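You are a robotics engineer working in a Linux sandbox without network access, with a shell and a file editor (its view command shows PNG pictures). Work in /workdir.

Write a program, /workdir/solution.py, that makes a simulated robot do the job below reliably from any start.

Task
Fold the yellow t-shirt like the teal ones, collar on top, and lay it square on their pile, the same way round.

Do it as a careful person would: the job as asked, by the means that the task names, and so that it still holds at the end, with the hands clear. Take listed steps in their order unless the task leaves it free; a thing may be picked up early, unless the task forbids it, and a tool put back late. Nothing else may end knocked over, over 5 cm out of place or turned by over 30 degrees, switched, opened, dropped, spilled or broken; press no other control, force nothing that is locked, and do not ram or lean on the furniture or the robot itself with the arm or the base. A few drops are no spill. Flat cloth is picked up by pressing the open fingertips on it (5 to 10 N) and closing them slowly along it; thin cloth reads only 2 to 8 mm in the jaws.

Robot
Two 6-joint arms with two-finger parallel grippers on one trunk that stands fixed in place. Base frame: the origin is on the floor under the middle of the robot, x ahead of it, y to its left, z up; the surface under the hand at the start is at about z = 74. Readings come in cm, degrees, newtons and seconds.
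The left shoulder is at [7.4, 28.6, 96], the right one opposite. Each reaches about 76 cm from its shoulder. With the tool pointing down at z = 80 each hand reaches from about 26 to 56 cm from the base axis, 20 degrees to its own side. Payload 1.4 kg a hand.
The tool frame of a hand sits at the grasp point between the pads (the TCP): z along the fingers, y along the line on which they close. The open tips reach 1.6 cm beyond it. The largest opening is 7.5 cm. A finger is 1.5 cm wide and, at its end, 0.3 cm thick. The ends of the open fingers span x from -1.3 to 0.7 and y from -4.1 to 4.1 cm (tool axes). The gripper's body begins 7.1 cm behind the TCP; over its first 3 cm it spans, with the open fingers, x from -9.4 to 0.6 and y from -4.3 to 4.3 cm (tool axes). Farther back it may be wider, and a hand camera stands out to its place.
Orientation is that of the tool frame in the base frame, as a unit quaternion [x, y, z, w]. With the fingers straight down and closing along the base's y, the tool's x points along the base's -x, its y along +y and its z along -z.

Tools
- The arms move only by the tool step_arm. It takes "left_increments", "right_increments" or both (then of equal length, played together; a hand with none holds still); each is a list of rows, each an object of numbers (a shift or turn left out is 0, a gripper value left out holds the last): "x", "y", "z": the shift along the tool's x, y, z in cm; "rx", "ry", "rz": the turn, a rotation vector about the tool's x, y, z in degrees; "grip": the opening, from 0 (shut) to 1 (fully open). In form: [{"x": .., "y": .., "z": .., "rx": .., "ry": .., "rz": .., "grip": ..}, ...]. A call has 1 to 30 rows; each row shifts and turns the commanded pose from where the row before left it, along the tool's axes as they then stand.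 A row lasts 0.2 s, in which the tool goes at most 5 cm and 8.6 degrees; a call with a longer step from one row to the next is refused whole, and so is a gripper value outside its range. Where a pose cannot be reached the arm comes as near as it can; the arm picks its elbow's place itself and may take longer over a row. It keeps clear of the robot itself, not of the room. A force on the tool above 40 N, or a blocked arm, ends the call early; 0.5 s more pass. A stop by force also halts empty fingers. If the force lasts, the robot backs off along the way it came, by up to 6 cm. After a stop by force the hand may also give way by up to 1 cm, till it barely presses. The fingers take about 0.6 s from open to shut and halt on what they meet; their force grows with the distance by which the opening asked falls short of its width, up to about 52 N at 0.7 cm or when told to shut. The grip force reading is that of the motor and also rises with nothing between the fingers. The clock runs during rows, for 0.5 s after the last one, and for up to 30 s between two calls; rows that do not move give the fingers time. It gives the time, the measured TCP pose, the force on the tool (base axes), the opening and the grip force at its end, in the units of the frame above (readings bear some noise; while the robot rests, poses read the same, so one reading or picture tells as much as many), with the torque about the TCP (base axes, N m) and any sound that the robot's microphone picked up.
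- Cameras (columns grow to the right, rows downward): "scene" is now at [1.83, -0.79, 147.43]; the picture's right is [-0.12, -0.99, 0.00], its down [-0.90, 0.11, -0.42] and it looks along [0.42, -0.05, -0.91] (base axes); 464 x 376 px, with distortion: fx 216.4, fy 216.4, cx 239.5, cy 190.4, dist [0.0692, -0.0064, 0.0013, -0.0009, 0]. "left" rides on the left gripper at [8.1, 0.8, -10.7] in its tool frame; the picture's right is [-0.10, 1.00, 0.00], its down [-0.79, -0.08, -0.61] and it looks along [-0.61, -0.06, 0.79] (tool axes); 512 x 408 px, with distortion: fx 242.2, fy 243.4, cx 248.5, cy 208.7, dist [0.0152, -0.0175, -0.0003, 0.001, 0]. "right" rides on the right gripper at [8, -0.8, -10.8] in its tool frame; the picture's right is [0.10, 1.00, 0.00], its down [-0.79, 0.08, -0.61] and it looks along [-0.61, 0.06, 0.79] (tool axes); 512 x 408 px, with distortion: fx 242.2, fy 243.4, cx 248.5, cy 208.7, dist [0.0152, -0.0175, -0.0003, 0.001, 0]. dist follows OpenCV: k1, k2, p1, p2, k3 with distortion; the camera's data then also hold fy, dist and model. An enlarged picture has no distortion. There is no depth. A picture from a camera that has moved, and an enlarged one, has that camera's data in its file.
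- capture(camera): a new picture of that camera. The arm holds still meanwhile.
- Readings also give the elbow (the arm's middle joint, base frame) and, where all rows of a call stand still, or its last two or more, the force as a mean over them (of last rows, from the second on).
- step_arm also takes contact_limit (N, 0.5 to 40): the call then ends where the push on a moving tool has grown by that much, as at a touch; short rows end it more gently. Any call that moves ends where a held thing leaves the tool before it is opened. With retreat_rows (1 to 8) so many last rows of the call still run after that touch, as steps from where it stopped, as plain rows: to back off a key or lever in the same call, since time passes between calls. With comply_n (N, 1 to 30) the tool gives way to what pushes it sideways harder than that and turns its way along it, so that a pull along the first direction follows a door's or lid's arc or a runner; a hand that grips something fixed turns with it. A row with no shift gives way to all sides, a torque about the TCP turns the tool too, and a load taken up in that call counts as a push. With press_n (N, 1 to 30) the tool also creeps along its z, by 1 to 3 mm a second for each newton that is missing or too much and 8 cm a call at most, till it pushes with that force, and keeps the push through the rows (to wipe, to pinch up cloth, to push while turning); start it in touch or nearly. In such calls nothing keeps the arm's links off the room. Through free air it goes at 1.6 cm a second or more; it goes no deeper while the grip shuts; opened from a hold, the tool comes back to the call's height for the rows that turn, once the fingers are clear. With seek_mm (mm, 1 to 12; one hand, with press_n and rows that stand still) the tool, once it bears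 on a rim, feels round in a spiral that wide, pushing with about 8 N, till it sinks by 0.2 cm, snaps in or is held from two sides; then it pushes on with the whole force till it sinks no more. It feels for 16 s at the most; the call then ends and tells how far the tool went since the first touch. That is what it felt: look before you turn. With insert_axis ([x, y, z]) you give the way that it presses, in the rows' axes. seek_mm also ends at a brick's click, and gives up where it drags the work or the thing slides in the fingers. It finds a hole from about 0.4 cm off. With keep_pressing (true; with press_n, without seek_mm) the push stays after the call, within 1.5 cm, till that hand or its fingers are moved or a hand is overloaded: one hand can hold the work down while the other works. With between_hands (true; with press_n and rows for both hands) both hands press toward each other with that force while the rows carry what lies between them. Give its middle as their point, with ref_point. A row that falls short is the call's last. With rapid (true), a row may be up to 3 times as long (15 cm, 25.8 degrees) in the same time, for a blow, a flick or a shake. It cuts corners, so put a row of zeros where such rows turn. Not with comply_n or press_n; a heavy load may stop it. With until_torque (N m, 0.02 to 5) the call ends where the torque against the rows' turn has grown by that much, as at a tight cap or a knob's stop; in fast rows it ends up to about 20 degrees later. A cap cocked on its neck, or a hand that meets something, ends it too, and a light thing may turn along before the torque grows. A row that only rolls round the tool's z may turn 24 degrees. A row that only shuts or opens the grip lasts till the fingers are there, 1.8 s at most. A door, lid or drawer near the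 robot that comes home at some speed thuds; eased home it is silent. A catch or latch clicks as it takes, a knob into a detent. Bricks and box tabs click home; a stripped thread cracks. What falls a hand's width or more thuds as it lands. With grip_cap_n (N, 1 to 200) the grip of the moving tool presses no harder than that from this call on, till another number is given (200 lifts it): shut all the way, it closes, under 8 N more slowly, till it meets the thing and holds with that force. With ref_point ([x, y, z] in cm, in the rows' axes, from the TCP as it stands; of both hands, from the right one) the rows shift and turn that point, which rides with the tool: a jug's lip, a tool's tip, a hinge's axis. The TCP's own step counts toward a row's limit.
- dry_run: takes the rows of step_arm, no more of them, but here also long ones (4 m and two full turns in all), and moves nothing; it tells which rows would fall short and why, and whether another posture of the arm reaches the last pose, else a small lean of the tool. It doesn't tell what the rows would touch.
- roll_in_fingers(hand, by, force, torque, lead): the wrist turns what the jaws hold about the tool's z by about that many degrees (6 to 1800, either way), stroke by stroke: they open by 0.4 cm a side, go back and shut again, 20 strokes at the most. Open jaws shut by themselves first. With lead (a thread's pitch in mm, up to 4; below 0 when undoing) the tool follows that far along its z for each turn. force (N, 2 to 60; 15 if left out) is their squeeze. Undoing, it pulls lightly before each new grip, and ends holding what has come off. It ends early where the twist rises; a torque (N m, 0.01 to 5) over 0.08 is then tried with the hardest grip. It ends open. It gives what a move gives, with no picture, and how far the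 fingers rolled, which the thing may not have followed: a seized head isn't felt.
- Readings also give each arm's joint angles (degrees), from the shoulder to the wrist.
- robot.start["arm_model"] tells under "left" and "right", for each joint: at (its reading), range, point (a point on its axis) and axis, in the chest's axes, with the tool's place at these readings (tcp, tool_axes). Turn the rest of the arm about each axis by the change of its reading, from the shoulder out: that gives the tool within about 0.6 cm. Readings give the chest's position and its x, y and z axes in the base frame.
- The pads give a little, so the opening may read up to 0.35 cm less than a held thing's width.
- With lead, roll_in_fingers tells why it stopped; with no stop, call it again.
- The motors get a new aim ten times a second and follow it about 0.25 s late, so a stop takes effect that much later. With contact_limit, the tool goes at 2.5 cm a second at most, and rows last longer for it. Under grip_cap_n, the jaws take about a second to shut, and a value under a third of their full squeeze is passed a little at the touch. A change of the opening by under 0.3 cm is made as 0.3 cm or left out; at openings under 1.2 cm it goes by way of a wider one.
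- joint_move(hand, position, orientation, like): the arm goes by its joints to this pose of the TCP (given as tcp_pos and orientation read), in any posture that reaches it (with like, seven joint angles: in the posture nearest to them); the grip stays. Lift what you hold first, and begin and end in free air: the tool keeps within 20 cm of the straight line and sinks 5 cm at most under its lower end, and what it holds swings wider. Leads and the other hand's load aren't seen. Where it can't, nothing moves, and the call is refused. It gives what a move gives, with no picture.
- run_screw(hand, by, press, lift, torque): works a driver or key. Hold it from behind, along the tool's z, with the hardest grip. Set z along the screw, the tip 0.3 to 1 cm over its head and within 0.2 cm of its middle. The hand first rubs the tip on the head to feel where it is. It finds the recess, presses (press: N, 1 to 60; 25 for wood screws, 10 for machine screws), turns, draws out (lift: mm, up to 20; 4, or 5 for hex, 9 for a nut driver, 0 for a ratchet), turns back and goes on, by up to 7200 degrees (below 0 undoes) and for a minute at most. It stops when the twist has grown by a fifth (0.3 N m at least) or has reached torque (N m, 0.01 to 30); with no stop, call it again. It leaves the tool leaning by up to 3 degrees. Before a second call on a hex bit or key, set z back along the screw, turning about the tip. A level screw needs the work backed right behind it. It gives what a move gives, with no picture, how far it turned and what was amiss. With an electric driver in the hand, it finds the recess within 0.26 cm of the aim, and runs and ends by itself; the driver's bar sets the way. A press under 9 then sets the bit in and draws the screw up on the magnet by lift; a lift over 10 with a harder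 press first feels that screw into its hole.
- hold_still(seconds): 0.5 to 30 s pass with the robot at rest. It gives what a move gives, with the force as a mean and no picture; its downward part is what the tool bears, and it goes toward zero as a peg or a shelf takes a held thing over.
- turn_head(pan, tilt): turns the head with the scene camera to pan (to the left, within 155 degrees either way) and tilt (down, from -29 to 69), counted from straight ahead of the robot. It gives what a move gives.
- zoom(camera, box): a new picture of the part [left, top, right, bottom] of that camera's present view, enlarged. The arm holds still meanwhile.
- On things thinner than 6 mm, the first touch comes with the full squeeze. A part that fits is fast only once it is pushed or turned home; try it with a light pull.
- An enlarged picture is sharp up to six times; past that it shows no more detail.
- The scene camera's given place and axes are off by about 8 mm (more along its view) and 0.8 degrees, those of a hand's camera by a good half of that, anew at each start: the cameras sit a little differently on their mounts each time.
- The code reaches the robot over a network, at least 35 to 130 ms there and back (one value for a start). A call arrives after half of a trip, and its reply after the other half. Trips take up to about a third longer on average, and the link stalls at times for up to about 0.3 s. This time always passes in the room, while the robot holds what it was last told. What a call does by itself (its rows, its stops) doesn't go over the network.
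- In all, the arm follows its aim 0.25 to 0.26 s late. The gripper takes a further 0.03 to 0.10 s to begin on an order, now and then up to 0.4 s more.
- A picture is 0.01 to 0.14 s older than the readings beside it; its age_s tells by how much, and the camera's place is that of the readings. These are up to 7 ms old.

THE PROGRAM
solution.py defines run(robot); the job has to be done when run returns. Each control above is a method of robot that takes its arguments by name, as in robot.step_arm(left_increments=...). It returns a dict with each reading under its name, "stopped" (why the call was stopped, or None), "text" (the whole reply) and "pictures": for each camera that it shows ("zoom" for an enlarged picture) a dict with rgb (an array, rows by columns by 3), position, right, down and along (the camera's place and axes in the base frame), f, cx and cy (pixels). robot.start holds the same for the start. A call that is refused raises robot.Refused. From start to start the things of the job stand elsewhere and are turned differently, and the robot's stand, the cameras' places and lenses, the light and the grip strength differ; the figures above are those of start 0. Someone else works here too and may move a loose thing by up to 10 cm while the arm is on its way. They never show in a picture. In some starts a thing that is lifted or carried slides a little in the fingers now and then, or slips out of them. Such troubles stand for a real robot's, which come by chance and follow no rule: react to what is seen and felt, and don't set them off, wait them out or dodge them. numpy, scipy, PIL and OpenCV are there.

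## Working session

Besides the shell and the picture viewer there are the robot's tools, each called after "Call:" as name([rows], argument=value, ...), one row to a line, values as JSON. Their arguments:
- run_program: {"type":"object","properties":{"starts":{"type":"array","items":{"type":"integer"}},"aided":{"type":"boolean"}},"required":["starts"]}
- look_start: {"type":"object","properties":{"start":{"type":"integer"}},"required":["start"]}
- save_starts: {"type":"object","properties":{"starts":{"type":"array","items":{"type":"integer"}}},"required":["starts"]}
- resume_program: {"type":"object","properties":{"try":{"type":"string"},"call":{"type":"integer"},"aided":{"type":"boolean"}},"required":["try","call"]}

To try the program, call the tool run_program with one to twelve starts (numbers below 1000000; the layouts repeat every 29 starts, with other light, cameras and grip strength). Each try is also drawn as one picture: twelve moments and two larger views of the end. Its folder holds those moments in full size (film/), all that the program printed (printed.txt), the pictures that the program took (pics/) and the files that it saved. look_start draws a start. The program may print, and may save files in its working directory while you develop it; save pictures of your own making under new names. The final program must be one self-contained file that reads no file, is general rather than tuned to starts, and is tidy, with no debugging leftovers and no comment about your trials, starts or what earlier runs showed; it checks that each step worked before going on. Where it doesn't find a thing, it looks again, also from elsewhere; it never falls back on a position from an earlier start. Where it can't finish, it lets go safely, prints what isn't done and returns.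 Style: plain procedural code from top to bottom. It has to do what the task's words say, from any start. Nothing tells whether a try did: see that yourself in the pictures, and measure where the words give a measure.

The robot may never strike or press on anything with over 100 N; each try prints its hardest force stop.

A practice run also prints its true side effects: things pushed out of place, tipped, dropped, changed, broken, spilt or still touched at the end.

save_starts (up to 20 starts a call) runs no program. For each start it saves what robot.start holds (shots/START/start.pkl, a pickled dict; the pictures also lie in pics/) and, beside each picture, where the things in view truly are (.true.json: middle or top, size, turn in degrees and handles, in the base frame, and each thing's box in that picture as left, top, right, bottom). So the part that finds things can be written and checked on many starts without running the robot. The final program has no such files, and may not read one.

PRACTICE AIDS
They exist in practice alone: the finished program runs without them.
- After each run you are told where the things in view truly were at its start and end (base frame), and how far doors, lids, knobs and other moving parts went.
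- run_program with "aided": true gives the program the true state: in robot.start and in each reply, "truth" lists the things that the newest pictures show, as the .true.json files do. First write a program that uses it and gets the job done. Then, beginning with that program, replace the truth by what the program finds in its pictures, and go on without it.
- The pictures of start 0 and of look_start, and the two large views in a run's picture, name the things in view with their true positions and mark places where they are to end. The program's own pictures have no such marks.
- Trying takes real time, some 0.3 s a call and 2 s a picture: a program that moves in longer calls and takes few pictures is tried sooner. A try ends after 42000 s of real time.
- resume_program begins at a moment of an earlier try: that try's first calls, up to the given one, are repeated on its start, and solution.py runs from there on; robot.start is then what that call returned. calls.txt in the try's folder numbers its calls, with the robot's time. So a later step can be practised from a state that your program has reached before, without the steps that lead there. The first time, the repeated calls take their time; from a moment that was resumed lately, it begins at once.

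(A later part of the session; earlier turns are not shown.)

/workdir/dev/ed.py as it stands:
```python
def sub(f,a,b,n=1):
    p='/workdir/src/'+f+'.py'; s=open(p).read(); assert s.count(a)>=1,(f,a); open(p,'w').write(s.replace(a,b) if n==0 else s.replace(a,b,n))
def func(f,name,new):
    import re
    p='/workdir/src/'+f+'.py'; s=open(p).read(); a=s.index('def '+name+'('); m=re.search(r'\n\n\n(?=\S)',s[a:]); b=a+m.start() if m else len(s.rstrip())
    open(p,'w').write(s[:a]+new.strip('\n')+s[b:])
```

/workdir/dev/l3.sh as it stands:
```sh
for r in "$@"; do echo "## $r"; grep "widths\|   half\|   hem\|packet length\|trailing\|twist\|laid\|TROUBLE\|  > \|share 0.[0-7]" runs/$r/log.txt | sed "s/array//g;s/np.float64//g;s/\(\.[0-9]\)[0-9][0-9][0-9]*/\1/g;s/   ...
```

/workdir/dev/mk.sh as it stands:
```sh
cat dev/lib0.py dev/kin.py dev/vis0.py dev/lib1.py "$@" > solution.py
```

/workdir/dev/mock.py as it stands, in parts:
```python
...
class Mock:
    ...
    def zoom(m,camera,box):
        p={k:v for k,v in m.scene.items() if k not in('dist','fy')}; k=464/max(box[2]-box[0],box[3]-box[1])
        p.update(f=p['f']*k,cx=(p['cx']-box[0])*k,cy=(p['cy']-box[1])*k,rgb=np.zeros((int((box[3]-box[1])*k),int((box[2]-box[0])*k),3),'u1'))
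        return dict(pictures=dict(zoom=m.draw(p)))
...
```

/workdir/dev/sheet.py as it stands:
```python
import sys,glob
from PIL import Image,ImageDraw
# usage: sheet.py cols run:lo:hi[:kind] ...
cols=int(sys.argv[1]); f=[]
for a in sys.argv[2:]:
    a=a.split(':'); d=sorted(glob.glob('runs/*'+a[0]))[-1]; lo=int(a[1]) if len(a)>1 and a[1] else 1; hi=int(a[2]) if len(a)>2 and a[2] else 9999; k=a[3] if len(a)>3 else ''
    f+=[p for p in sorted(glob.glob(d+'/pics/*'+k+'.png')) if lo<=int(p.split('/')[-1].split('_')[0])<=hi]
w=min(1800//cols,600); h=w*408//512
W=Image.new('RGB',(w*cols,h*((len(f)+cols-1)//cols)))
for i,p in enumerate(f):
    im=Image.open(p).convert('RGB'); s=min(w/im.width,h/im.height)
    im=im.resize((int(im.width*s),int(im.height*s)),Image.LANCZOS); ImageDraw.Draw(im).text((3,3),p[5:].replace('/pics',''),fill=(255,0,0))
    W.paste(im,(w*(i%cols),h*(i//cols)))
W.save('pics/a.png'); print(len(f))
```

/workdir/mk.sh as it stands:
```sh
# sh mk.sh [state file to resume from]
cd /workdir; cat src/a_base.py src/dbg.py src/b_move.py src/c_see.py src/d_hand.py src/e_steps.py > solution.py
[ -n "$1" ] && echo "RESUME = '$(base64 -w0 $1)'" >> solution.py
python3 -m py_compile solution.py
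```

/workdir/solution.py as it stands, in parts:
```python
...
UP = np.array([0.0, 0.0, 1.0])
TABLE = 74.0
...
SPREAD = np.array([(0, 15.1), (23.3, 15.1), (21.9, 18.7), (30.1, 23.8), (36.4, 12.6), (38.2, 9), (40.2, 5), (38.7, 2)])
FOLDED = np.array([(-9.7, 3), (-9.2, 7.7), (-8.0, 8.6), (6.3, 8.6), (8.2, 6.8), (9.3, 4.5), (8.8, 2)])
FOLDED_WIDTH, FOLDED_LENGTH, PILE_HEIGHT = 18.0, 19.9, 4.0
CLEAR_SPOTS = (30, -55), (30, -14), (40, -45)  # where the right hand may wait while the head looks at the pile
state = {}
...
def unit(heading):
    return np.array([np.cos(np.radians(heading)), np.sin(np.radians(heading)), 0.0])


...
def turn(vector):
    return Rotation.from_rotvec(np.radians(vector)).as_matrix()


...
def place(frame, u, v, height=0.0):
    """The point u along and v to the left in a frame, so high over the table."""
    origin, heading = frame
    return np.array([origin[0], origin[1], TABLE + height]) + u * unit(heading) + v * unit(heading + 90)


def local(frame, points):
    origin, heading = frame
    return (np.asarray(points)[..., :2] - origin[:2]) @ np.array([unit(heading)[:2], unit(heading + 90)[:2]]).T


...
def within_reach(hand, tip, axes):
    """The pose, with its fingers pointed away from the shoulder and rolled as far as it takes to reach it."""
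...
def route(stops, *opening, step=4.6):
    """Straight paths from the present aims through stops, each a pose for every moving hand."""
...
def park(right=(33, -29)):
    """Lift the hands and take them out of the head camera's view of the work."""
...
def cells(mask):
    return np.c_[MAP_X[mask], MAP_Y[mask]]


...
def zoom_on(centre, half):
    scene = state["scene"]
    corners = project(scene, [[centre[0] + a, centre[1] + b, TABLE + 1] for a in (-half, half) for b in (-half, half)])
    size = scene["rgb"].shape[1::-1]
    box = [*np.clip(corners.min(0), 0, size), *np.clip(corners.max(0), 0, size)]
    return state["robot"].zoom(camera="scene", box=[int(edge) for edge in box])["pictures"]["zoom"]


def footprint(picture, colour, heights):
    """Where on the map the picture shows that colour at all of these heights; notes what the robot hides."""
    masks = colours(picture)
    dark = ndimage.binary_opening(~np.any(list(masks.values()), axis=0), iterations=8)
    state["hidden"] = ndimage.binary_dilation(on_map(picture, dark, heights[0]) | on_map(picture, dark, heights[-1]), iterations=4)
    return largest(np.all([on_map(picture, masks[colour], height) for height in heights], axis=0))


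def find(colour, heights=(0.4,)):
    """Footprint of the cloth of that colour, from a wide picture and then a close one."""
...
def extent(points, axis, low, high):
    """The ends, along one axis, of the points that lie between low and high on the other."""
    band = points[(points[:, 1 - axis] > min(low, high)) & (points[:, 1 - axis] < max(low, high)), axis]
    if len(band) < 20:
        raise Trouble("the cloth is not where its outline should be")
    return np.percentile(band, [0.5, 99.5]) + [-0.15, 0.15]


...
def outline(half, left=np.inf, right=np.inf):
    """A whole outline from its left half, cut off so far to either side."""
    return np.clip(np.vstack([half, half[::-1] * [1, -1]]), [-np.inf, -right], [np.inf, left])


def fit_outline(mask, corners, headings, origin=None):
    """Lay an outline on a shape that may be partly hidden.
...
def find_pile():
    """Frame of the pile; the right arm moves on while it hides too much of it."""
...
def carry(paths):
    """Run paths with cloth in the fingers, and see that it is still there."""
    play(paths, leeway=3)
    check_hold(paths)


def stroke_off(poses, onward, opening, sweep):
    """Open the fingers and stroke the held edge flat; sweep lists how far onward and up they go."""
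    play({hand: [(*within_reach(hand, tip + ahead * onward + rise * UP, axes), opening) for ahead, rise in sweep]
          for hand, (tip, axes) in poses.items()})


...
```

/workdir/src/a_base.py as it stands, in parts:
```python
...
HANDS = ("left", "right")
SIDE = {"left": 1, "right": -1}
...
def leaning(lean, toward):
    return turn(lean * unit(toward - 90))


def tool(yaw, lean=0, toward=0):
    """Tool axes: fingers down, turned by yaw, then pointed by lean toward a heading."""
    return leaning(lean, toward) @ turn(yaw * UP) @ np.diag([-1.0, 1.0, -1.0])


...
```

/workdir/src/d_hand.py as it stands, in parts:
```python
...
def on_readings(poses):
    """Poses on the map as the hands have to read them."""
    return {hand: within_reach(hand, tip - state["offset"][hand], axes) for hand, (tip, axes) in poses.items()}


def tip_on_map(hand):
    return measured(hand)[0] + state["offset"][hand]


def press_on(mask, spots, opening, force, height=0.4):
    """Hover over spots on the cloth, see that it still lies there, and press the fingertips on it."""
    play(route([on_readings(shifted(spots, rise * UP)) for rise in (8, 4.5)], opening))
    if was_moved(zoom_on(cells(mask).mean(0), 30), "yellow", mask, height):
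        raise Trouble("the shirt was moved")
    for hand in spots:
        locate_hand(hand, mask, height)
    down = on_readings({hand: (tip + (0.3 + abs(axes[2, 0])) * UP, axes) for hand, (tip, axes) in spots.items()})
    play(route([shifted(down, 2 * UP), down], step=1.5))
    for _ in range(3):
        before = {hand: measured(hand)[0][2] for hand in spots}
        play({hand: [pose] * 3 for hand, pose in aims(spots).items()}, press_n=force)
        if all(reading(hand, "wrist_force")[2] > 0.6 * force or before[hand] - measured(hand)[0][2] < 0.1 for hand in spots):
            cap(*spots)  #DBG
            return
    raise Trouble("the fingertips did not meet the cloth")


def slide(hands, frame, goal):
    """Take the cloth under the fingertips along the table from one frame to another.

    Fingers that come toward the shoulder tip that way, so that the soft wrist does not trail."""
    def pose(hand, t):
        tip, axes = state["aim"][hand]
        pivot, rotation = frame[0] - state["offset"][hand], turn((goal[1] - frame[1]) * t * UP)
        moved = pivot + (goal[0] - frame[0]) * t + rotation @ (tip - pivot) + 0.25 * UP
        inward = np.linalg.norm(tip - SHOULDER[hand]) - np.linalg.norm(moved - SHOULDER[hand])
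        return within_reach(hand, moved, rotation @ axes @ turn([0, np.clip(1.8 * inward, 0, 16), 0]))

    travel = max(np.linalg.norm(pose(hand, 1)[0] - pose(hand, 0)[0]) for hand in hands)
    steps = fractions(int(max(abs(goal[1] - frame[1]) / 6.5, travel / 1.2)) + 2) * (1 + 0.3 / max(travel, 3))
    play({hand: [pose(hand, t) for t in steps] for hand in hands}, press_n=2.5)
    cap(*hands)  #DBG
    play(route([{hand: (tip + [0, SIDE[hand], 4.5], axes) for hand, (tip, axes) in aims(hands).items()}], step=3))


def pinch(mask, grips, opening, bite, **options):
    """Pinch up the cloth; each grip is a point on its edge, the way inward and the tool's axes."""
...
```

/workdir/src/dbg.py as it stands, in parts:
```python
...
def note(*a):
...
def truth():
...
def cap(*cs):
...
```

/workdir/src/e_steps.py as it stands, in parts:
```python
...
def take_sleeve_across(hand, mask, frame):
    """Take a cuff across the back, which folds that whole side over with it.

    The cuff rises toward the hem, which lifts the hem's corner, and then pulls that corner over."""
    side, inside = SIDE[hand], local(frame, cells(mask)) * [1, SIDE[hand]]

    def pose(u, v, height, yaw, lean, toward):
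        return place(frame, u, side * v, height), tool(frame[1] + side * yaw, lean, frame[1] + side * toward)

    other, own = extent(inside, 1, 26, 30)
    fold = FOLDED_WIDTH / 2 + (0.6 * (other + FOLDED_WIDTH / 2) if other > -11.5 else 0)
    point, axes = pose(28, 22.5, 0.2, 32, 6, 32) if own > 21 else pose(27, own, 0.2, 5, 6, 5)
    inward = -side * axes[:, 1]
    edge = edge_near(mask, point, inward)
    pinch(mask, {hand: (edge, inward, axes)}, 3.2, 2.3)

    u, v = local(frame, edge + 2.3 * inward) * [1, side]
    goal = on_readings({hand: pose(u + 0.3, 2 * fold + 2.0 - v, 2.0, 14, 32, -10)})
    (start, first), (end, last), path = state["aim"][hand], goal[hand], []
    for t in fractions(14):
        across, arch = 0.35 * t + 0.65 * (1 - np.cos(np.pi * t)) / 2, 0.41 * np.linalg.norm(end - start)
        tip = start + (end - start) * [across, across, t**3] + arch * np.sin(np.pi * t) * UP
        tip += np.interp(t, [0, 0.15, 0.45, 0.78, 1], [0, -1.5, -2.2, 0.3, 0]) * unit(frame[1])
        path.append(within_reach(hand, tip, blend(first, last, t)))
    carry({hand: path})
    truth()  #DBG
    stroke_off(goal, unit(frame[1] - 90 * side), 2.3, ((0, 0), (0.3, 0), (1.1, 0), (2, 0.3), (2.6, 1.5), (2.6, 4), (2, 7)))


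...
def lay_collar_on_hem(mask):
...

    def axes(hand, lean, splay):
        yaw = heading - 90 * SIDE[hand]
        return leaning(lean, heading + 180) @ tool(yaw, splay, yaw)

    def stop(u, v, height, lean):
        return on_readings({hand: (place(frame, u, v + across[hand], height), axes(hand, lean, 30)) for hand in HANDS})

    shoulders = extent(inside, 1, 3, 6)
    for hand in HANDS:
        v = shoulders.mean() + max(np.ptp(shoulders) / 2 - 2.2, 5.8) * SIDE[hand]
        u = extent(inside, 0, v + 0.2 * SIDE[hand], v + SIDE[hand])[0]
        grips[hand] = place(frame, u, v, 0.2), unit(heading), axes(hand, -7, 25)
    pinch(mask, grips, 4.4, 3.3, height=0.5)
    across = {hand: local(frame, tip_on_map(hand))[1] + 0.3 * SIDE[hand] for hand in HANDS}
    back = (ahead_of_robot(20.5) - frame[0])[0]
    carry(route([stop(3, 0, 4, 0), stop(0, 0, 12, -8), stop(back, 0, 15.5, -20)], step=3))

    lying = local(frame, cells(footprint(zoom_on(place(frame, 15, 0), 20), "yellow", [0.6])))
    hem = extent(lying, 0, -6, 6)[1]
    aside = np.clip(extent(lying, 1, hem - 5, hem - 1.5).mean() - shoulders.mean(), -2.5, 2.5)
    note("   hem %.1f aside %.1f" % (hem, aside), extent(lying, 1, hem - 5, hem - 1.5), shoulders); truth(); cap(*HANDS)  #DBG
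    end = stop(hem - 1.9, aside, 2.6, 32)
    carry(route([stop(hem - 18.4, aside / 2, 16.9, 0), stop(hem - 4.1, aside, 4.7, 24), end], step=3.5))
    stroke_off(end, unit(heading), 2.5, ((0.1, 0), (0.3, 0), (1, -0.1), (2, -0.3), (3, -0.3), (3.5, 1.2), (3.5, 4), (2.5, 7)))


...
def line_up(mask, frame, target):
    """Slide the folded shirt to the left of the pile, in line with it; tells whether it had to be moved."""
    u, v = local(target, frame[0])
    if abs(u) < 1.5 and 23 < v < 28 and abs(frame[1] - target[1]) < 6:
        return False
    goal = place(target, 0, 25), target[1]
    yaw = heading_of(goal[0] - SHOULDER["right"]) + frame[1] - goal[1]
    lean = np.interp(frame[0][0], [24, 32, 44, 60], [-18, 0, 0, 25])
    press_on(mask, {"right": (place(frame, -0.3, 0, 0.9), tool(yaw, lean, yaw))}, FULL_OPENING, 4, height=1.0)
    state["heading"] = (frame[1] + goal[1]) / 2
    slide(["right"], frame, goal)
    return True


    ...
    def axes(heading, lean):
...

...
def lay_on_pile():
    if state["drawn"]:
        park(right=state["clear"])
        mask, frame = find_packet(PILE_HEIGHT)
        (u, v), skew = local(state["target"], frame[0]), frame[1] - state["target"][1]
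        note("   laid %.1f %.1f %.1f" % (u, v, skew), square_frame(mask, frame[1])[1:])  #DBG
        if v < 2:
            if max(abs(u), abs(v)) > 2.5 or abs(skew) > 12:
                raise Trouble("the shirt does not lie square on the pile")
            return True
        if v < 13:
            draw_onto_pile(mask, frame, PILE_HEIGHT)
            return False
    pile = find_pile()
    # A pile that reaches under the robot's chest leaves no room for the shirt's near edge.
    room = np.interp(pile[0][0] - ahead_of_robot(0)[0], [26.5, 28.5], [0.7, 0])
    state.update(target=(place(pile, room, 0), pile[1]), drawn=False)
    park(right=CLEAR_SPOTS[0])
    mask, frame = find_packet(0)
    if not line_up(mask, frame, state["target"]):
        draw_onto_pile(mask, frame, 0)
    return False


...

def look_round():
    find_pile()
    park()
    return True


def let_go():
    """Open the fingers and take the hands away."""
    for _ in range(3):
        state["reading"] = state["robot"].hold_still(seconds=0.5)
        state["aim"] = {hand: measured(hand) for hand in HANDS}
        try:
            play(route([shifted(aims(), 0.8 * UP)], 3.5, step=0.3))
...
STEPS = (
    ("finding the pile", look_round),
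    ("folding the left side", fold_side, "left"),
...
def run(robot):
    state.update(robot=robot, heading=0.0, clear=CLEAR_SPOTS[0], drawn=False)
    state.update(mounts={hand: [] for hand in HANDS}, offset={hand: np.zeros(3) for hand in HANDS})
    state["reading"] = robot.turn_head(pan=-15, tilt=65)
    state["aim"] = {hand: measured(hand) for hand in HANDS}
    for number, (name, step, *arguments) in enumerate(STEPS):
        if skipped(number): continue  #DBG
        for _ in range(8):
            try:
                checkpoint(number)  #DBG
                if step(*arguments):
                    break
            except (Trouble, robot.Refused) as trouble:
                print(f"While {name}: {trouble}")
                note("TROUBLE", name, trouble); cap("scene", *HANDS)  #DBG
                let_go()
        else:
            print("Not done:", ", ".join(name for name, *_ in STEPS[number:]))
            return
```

View /workdir/pics/a.png

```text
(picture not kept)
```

```bash
cd /workdir; sed -i 's/print(d,n,\*fitcam(pic,mask,frame))/ins=local(frame,cells(mask)); print(d[5:],n,fitcam(pic,mask,frame)[1], (47.6\/np.ptp(extent(ins,1,29,31))).round(3), (40.2\/np.ptp(extent(ins,0,-6,6))).round(3))/' dev/t1.py; python3 dev/t1.py; grep -n " 19.0 s" runs/034_start122/calls.txt
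```

```text
023_start26 7 [1.002 0.997 0.993] 1.018 1.03
023_start26 24 [1.011 1.007 0.992] 1.037 1.029
023_start26 26 [1.011 1.007 0.992] 1.037 1.03
023_start6 7 [0.991 0.992 0.994] 1.014 1.018
023_start6 24 [1.009 1.005 1.018] 1.021 1.032
023_start6 26 [1.008 1.005 1.017] 1.022 1.033
024_start21 7 [1.    0.997 0.999] 1.021 1.043
024_start21 24 [1.008 1.001 1.015] 1.026 1.033
024_start6 7 [0.991 0.992 0.995] 1.014 1.017
024_start6 24 [0.999 0.998 1.   ] 1.019 1.026
027_start74 7 [1.011 1.011 1.018] 1.033 1.039
027_start74 24 [1.021 1.016 1.015] 1.039 1.046
027_start85 7 [1.004 1.001 1.007] 1.025 1.03
034_start107 7 [0.996 0.992 0.997] 1.013 1.024
034_start107 24 [1.003 0.996 1.004] 1.019 1.024
034_start113 7 [0.986 0.985 0.982] 1.006 1.012
034_start113 24 [0.996 0.992 0.977] 1.014 1.018
034_start114 7 [1.003 1.003 1.003] 1.024 1.029
034_start122 7 [1.036 1.027 1.031] 1.054 1.067
034_start122 24 [1.05  1.035 1.04 ] 1.059 1.077
20:20 19.0 s step_arm
```

```bash
cd /workdir; cat > dev/e1.py <<'E'
exec(open('/workdir/dev/ed.py').read())
C='c_see'; F='e_steps'
sub(C,'''    return state["robot"].zoom(camera="scene", box=[int(edge) for edge in box])["pictures"]["zoom"]
''','''    picture = state["robot"].zoom(camera="scene", box=[int(edge) for edge in box])["pictures"]["zoom"]
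    return {**picture, "position": picture["position"] + state["head_error"] * UP}
''')
func(F,'look_round','''def look_round():
    """Find the pile and the shirt, and set the map's scale by the span of the sleeves."""
    find_pile()
    park()
    mask = find("yellow")
    frame, seen, _ = fit_outline(mask, outline(SPREAD), range(-90, 91, 45))
    shortfall = SLEEVE_SPAN / np.ptp(extent(local(frame, cells(mask)), 1, 29, 31)) - 1
    note("   shortfall %.3f seen %.2f" % (shortfall, seen))  #DBG
    if seen > 0.6 and abs(shortfall) < 0.06:
        state["head_error"] = shortfall * (state["scene"]["position"][2] - TABLE)
    return True
''')
sub(F,'("finding the pile", look_round)','("finding the shirts", look_round)')
sub(F,'heading=0.0, clear','heading=0.0, head_error=0.0, clear')
sub('a_base','FOLDED_WIDTH, FOLDED_LENGTH, PILE_HEIGHT = 18.0','SLEEVE_SPAN, FOLDED_WIDTH, FOLDED_LENGTH, PILE_HEIGHT = 46.6, 18.0')
E
python3 dev/e1.py; cp src/e_steps.py old/e_steps_v3.py; cat > dev/e1.py <<'E'
exec(open('/workdir/dev/ed.py').read())
F='e_steps'
sub(F,'''    truth()  #DBG
    stroke_off(goal, unit(frame[1] - 90 * side), 2.3, ((0, 0), (0.3, 0), (1.1, 0), (2, 0.3), (2.6, 1.5), (2.6, 4), (2, 7)))
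''','''    def look():
        pts = local(frame, cells(footprint(zoom_on(place(frame, 18, 0), 24), "yellow", [0.4]))) * [1, side]
        note("   edge", [extent(pts, 1, u - 1, u + 1)[1].round(1) for u in (3, 10, 17, 34)]); cap(hand); truth()
    look()
    for du, tw in ((1.5, 0), (0, 18)) if side > 0 else ((0, 18), (1.5, 0)):
        goal = {hand: within_reach(hand, goal[hand][0] + du * unit(frame[1]), turn(side * tw * UP) @ goal[hand][1])}
        carry(route([goal], step=0.8)); look()
    stroke_off(goal, unit(frame[1] - 90 * side), 2.3, ((0, 0), (0.3, 0), (1.1, -0.3), (2.2, -0.6), (3.2, -0.6))); look()
    stroke_off(goal, unit(frame[1] - 90 * side), 2.3, ((3.8, 1), (3.8, 4), (3, 7))); look()
''')
sub(F,'2 * fold + 2.0 - v, 2.0,','2 * fold + 2.0 - v, 2.0 if other < -11.5 else 2.8,')
E
python3 dev/e1.py; sed -i 's/^STOP = .*/STOP = 3/' src/dbg.py; sh mk.sh runs/034_start122/state_019.0_1.z; sed -i 's/head_error=0.0/head_error=2.4/' solution.py
```

```text
(no output)
```

Call:
resume_program(try="034_start122", call=20, aided=true)

```text
start 122: the program ran to its end; ended at 75 s after 72 calls; force stops 0; side effects: none; picture: runs/035_start122/film.png
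truly, at the start (base frame, cm): yellow t-shirt middle [50.0, -5.0, 74.2], its own corners (two of the hem, then the upper outer ends) [[27.2, -16.3, 74.2], [32.3, 13.3, 74.2], [63.9, 16.0, 74.3], [56.0, -29.4, 74.3]], the middle of its top edge [67.7, -8.1, 74.2], 100% lying open; folded teal t-shirt middle [44.4, -46.3, 77.0], turned -61.0 degrees; folded teal t-shirt middle [43.5, -46.2, 75.0], turned -63.0 degrees
truly, at the end (base frame, cm): yellow t-shirt middle [45.5, -0.4, 74.7], its own corners (two of the hem, then the upper outer ends) [[25.8, -5.9, 74.6], [25.8, 5.9, 74.6], [55.2, -5.4, 75.1], [56.3, 3.3, 76.7]], the middle of its top edge [63.0, -1.7, 74.2], 53% lying open; folded teal t-shirt middle [44.4, -46.3, 77.0], turned -61.0 degrees; folded teal t-shirt middle [43.5, -46.2, 75.0], turned -63.0 degrees
```

```bash
cd /workdir; r=$(ls runs | tail -1); grep "edge\|widths\|locate\|carry\|pinch\|TROUB\|before" runs/$r/log.txt | sed "s/array//g;s/np.float64//g;s/  */ /g" | cut -c1-120; python3 dev/sheet.py 6 $r:30:999:zoom
```

```text
 before [25.3 -0.8 74. ] -0.7 seen 1.00 excess 0.3
 locate left [-0.75 -0.09 -0.05 1.68 1.77 -3.32] share 1.00 151 [-0.25 0.59 -0.15]
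 283 28.2 pinch l [54.98 19.83 74.23] err [-0.55 0.09 0.39] 1.4deg F [-0.3, 1.4, 7.9] gap 0.32 50.2 
 382 31.8 carry l [55.26 -2.12 75.83] err [-0.24 -0.38 -0.17] 0.3deg F [-3.2, 2.9, 2.3] gap 0.32 50.0 
 edge [(8.3), (8.2), (8.3), (9.5)]
 418 33.2 carry l [56.84 -2.09 75.88] err [-0.16 -0.33 -0.12] 0.2deg F [-2.8, 2.0, 0.9] gap 0.32 49.5 
 edge [(8.5), (8.2), (8.1), (8.7)]
 454 34.8 carry l [56.97 -1.97 75.91] err [-0.03 -0.21 -0.09] 0.5deg F [-2.4, 1.3, 0.8] gap 0.32 49.9 
 edge [(8.4), (8.3), (8.1), (8.7)]
 edge [(8.1), (8.0), (7.3), (4.1)]
 edge [(8.3), (8.0), (7.3), (6.3)]
 widths [([-15.1, 8.4]), ([-14.9, 8.2]), ([-14.7, 8.3]), ([-17.5, 9. ])]
 before [27.6 -0.3 74. ] -4.7 seen 1.00 excess 0.1
 locate left [-0.58 0.87 -0.08 1.6 0.31 -2.45] share 1.00 92 [-0.34 0.52 -0.23]
 locate right [-0.65 -0.51 -0.04 -4.3 0.28 -4.11] share 1.00 125 [-0.09 -0.42 -0.04]
 before [24.2 -0.2 74. ] -1.6 seen 1.00 excess 0.1
 locate right [ 0.01 -0.63 -0.15 -1.21 0.55 -3.2 ] share 1.00 142 [-0.14 -0.48 -0.08]
 720 61.4 pinch r [ 52.59 -21.51 74.32] err [-0.16 -0.32 0.38] 1.0deg F [-2.4, -1.8, 6.6] gap 0.29 33.7 
 767 65.0 carry r [53.97 0.02 76.99] err [ 0.38 -0.03 0.19] 0.5deg F [0.6, 0.5, 0.6] gap 0.29 33.0 
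 edge [(8.7), (8.5), (8.5), (9.0)]
 799 66.6 carry r [53.87 -0.05 76.89] err [ 0.28 -0.09 0.09] 0.4deg F [-1.9, -2.1, -0.1] gap 0.29 32.5 
 edge [(8.5), (8.5), (8.5), (8.8)]
 839 67.9 carry r [55.28 -0. 76.79] err [ 0.2 -0.01 -0.01] 0.2deg F [-3.5, -2.2, 0.8] gap 0.29 32.1 
 edge [(7.1), (7.3), (7.5), (8.8)]
 edge [(7.7), (7.9), (8.1), (5.1)]
 edge [(7.7), (7.9), (8.1), (8.8)]
 widths [([-9.3, 6.6]), ([-9.1, 7.1]), ([-9. , 7.6]), ([-9.3, 8.2])]
16
```

View /workdir/pics/a.png

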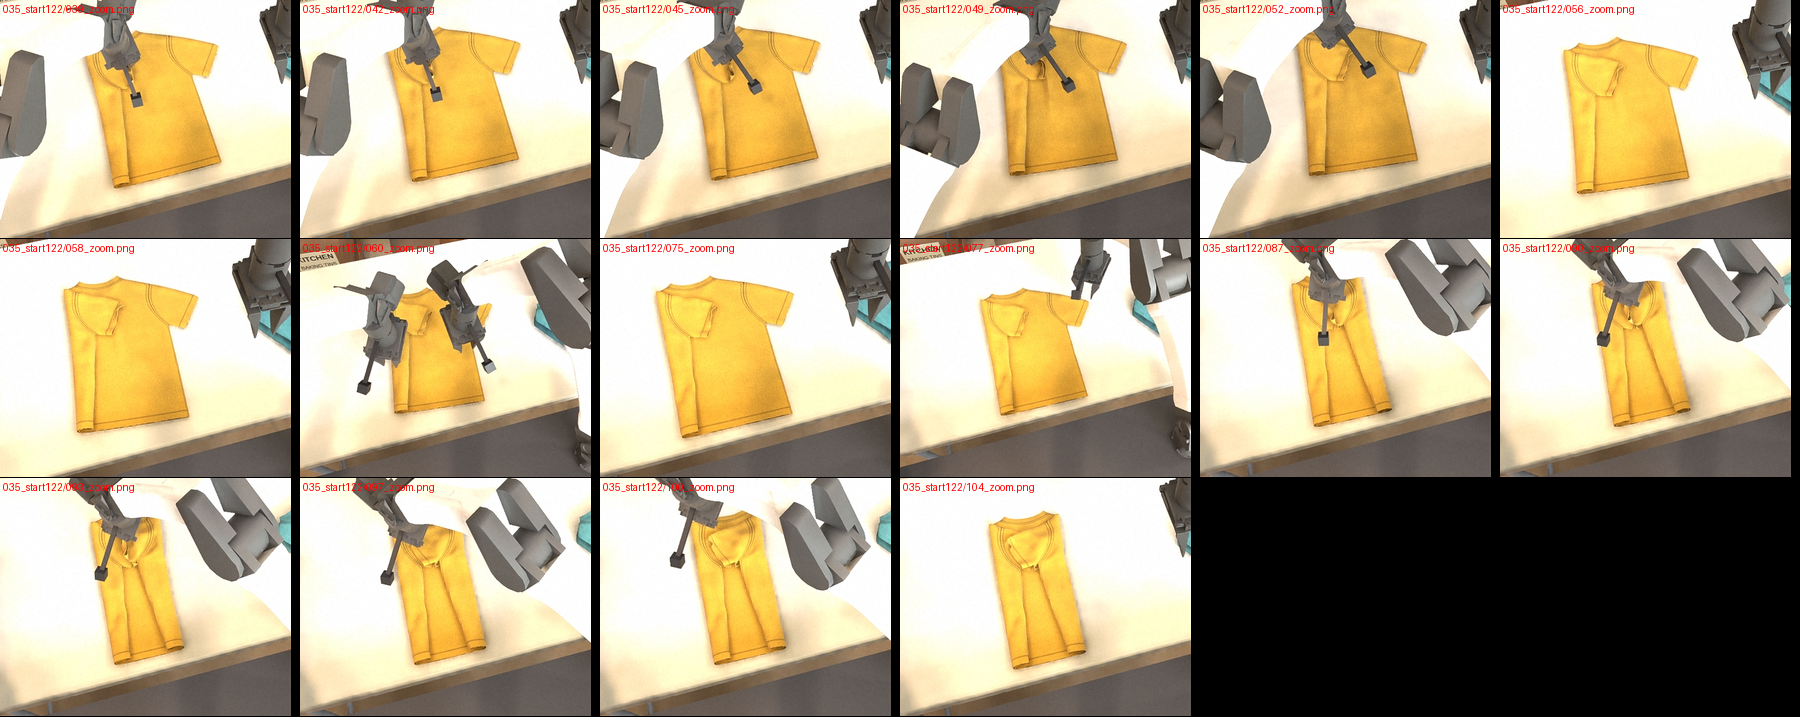

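```bash
cd /workdir; cp old/e_steps_v3.py src/e_steps.py; cat > dev/e1.py <<'E'
exec(open('/workdir/dev/ed.py').read())
F='e_steps'
sub(F,'''    fold = FOLDED_WIDTH / 2 + (0.6 * (other + FOLDED_WIDTH / 2) if other > -11.5 else 0)
''','''    second = other > -11.5
    fold = FOLDED_WIDTH / 2 + second * 0.6 * (other + FOLDED_WIDTH / 2)
    flare = second * np.clip(other - extent(inside, 1, 1, 5)[0] + 0.3, -1, 1)
''')
sub(F,'pose(u + 0.3, 2 * fold + 2.0 - v, 2.0, 14, 32, -10)','pose(u + 0.8 + 0.6 * flare, 2 * fold + 2.0 - v, 2.8 if second else 2.0, 20, 32, -8)')
sub(F,'((0, 0), (0.3, 0), (1.1, 0), (2, 0.3), (2.6, 1.5), (2.6, 4), (2, 7))','((0, 0), (0.3, 0), (1.1, -0.3), (2.2, -0.5), (3.2, -0.4), (3.8, 1), (3.8, 4), (3, 7))')
sub(F,'''    def axes(hand, lean, splay):
        yaw = heading - 90 * SIDE[hand]
        return leaning(lean, heading + 180) @ tool(yaw, splay, yaw)

    def stop(u, v, height, lean):
        return on_readings({hand: (place(frame, u, v + across[hand], height), axes(hand, lean, 30)) for hand in HANDS})

    shoulders = extent(inside, 1, 3, 6)
    for hand in HANDS:
        v = shoulders.mean() + max(np.ptp(shoulders) / 2 - 2.2, 5.8) * SIDE[hand]
        u = extent(inside, 0, v + 0.2 * SIDE[hand], v + SIDE[hand])[0]
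        grips[hand] = place(frame, u, v, 0.2), unit(heading), axes(hand, -7, 25)
    pinch(mask, grips, 4.4, 3.3, height=0.5)
    across = {hand: local(frame, tip_on_map(hand))[1] + 0.3 * SIDE[hand] for hand in HANDS}
''','''    def axes(hand, lean, apart):
        # The closer the fingertips, the further the wrists lean away from each other.
        yaw, apart = heading - 90 * SIDE[hand], apart - (state["offset"]["left"] - state["offset"]["right"])[1]
        return leaning(lean, heading + 180) @ tool(yaw, np.interp(apart, [10, 14], [31, 20.5]), yaw)

    def stop(u, v, height, lean):
        apart = across["left"] - across["right"]
        return on_readings({hand: (place(frame, u, v + across[hand], height), axes(hand, lean, apart)) for hand in HANDS})

    shoulders = extent(inside, 1, 3, 6)
    span = max(np.ptp(shoulders) - 3.9, 12)
    for hand in HANDS:
        v = shoulders.mean() + span / 2 * SIDE[hand]
        u = extent(inside, 0, v, v + 0.8 * SIDE[hand])[0]
        grips[hand] = place(frame, u, v, 0.2), unit(heading), axes(hand, -7, span)
    pinch(mask, grips, 4.4, 3.3, height=0.5)
    across = {hand: local(frame, tip_on_map(hand))[1] + 0.8 * SIDE[hand] for hand in HANDS}
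''')
sub(F,'''shoulders.mean(), -2.5, 2.5)
''','''shoulders.mean() + 0.5, -2.5, 2.5)
''')
sub(F,'end = stop(hem - 1.9, aside','end = stop(hem - 1.6, aside')
sub(F,'''    stroke_off(end, unit(heading), 2.5,''','''    zoom_on(place(frame, 12, 0), 16); cap(*HANDS)  #DBG
    stroke_off(end, unit(heading), 2.5,''')
sub(F,'''    if abs(u) < 1.5 and 23 < v < 28 and abs(frame[1] - target[1]) < 6:
        return False
''','''    slack = 1 + 0.7 * state["slides"]
    if abs(u) < 1.3 * slack and 23 < v < 28 and abs(frame[1] - target[1]) < 6 * slack:
        return False
''')
sub(F,'''    slide(["right"], frame, goal)
''','''    slide(["right"], frame, goal, 6 if state["slides"] else 3)
    state["slides"] += 1
''')
sub(F,'drawn=False)\n    state.update(','slides=0, drawn=False)\n    state.update(')
sub('d_hand','def slide(hands, frame, goal):','def slide(hands, frame, goal, force=2.5):')
sub('d_hand','press_n=2.5','press_n=force')
E
python3 dev/e1.py; sed -i 's/^STOP = .*/STOP = 9/' src/dbg.py; sh mk.sh; python3 dev/mock.py 26; ls runs/034_start113/*.z | tr '\n' ' '; f=$(ls runs/034_start113/state_*_3.z | tail -2 | head -1); echo $f; sh mk.sh $f; grep " $(echo $f | sed 's/.*state_0*//;s/_3.z//') s" runs/034_start113/calls.txt
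```

```text
26 stage 4 clock 123 cpu 9.3 [ 1.4 -2.2] -0.9 
runs/034_start113/state_001.5_0.z runs/034_start113/state_007.1_1.z runs/034_start113/state_019.7_1.z runs/034_start113/state_035.7_1.z runs/034_start113/state_035.7_2.z runs/034_start113/state_056.6_2.z runs/034_start113/state_056.6_3.z runs/034_start113/state_072.7_3.z runs/034_start113/state_088.7_3.z runs/034_start113/state_109.7_3.z runs/034_start113/state_109.7_4.z runs/034_start113/state_124.5_4.z runs/034_start113/state_147.7_4.z runs/034_start113/state_088.7_3.z
80 88.7 s step_arm
81 88.7 s capture
```

Call:
resume_program(try="034_start113", call=80, aided=true)

```text
start 113: the program ran to its end; ended at 150 s after 70 calls; force stops 0; side effects: none; picture: runs/036_start113/film.png
truly, at the start (base frame, cm): yellow t-shirt middle [40.6, 8.9, 74.2], its own corners (two of the hem, then the upper outer ends) [[23.8, -10.2, 74.2], [17.3, 19.2, 74.2], [45.5, 33.5, 74.3], [55.4, -11.4, 74.3]], the middle of its top edge [58.2, 12.8, 74.2], 100% lying open; folded teal t-shirt middle [26.3, -28.8, 77.0], turned -87.0 degrees; folded teal t-shirt middle [25.7, -28.4, 75.0], turned -90.0 degrees
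truly, at the end (base frame, cm): yellow t-shirt middle [28.1, -29.4, 79.1], its own corners (two of the hem, then the upper outer ends) [[36.7, -23.8, 76.4], [36.4, -36.6, 78.8], [29.4, -26.4, 79.9], [31.4, -29.5, 78.7]], the middle of its top edge [37.2, -30.1, 78.5], 29% lying open; folded teal t-shirt middle [26.2, -31.3, 77.0], turned -94.0 degrees; folded teal t-shirt middle [25.8, -29.1, 75.0], turned -92.0 degrees
```

```bash
cd /workdir; r=$(ls runs | tail -1); sh dev/l3.sh $r;  grep " pinch \| carry " runs/$r/log.txt | head -7 | sed "s/, /,/g;s/  */ /g" | cut -c1-105; python3 dev/sheet.py 6 $r:105:999:zoom
```

```text
## 036_start113
 half [27.2 -1.7 74. ] 4.9 length 39.4 width 18.4
 hem 22.0 aside 0.3 [-9.7 9.6] [-8.9 9.1]
 packet length 18.7 width 18.9
 trailing v 25.1 turn 7.4 near -7.8 far 8.3
 trailing v 17.2 turn 2.6 near -8.2 far 9.4
 trailing v 12.8 turn 2.3 near -8.2 far 9.1
 twist -14.9 dragged 0.3 v -8.2
 laid 1.5 -0.8 -4.7 ((18.1), (20.2))
 878 98.5 pinch l [30.27 5.08 74.87] err [0.11 0.01 0.72] 1.0deg F [-2.4,0.9,3.7] gap 0.25 41.5 
 878 98.5 pinch r [31.18 -7.15 74.76] err [-0.14 0.04 0.83] 0.9deg F [-3.3,-1.2,5.9] gap 0.25 32.0 
 928 100.9 carry l [19.94 4.93 89.55] err [ 0.21 -0.04 0.05] 0.7deg F [0.1,-0.8,0.5] gap 0.25 41.4 
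 928 100.9 carry r [21.27 -8.64 89.91] err [-0.02 0.16 0.41] 0.7deg F [0.8,1.3,0.4] gap 0.25 31.3 
 995 103.9 carry l [46.06 7.71 76.79] err [0.14 0.18 0.19] 0.4deg F [-4.1,0.7,0.7] gap 0.25 41.1 
 995 103.9 carry r [47.52 -6.34 76.78] err [ 0.03 -0.11 0.18] 0.4deg F [0.4,1.2,0.9] gap 0.25 31.9 
 1232 136.9 pinch r [25.02 -9.97 74.7 ] err [-0.65 -0.09 0.78] 2.2deg F [-0.2,-1.6,6.7] gap 0.65 28.0 
16
```

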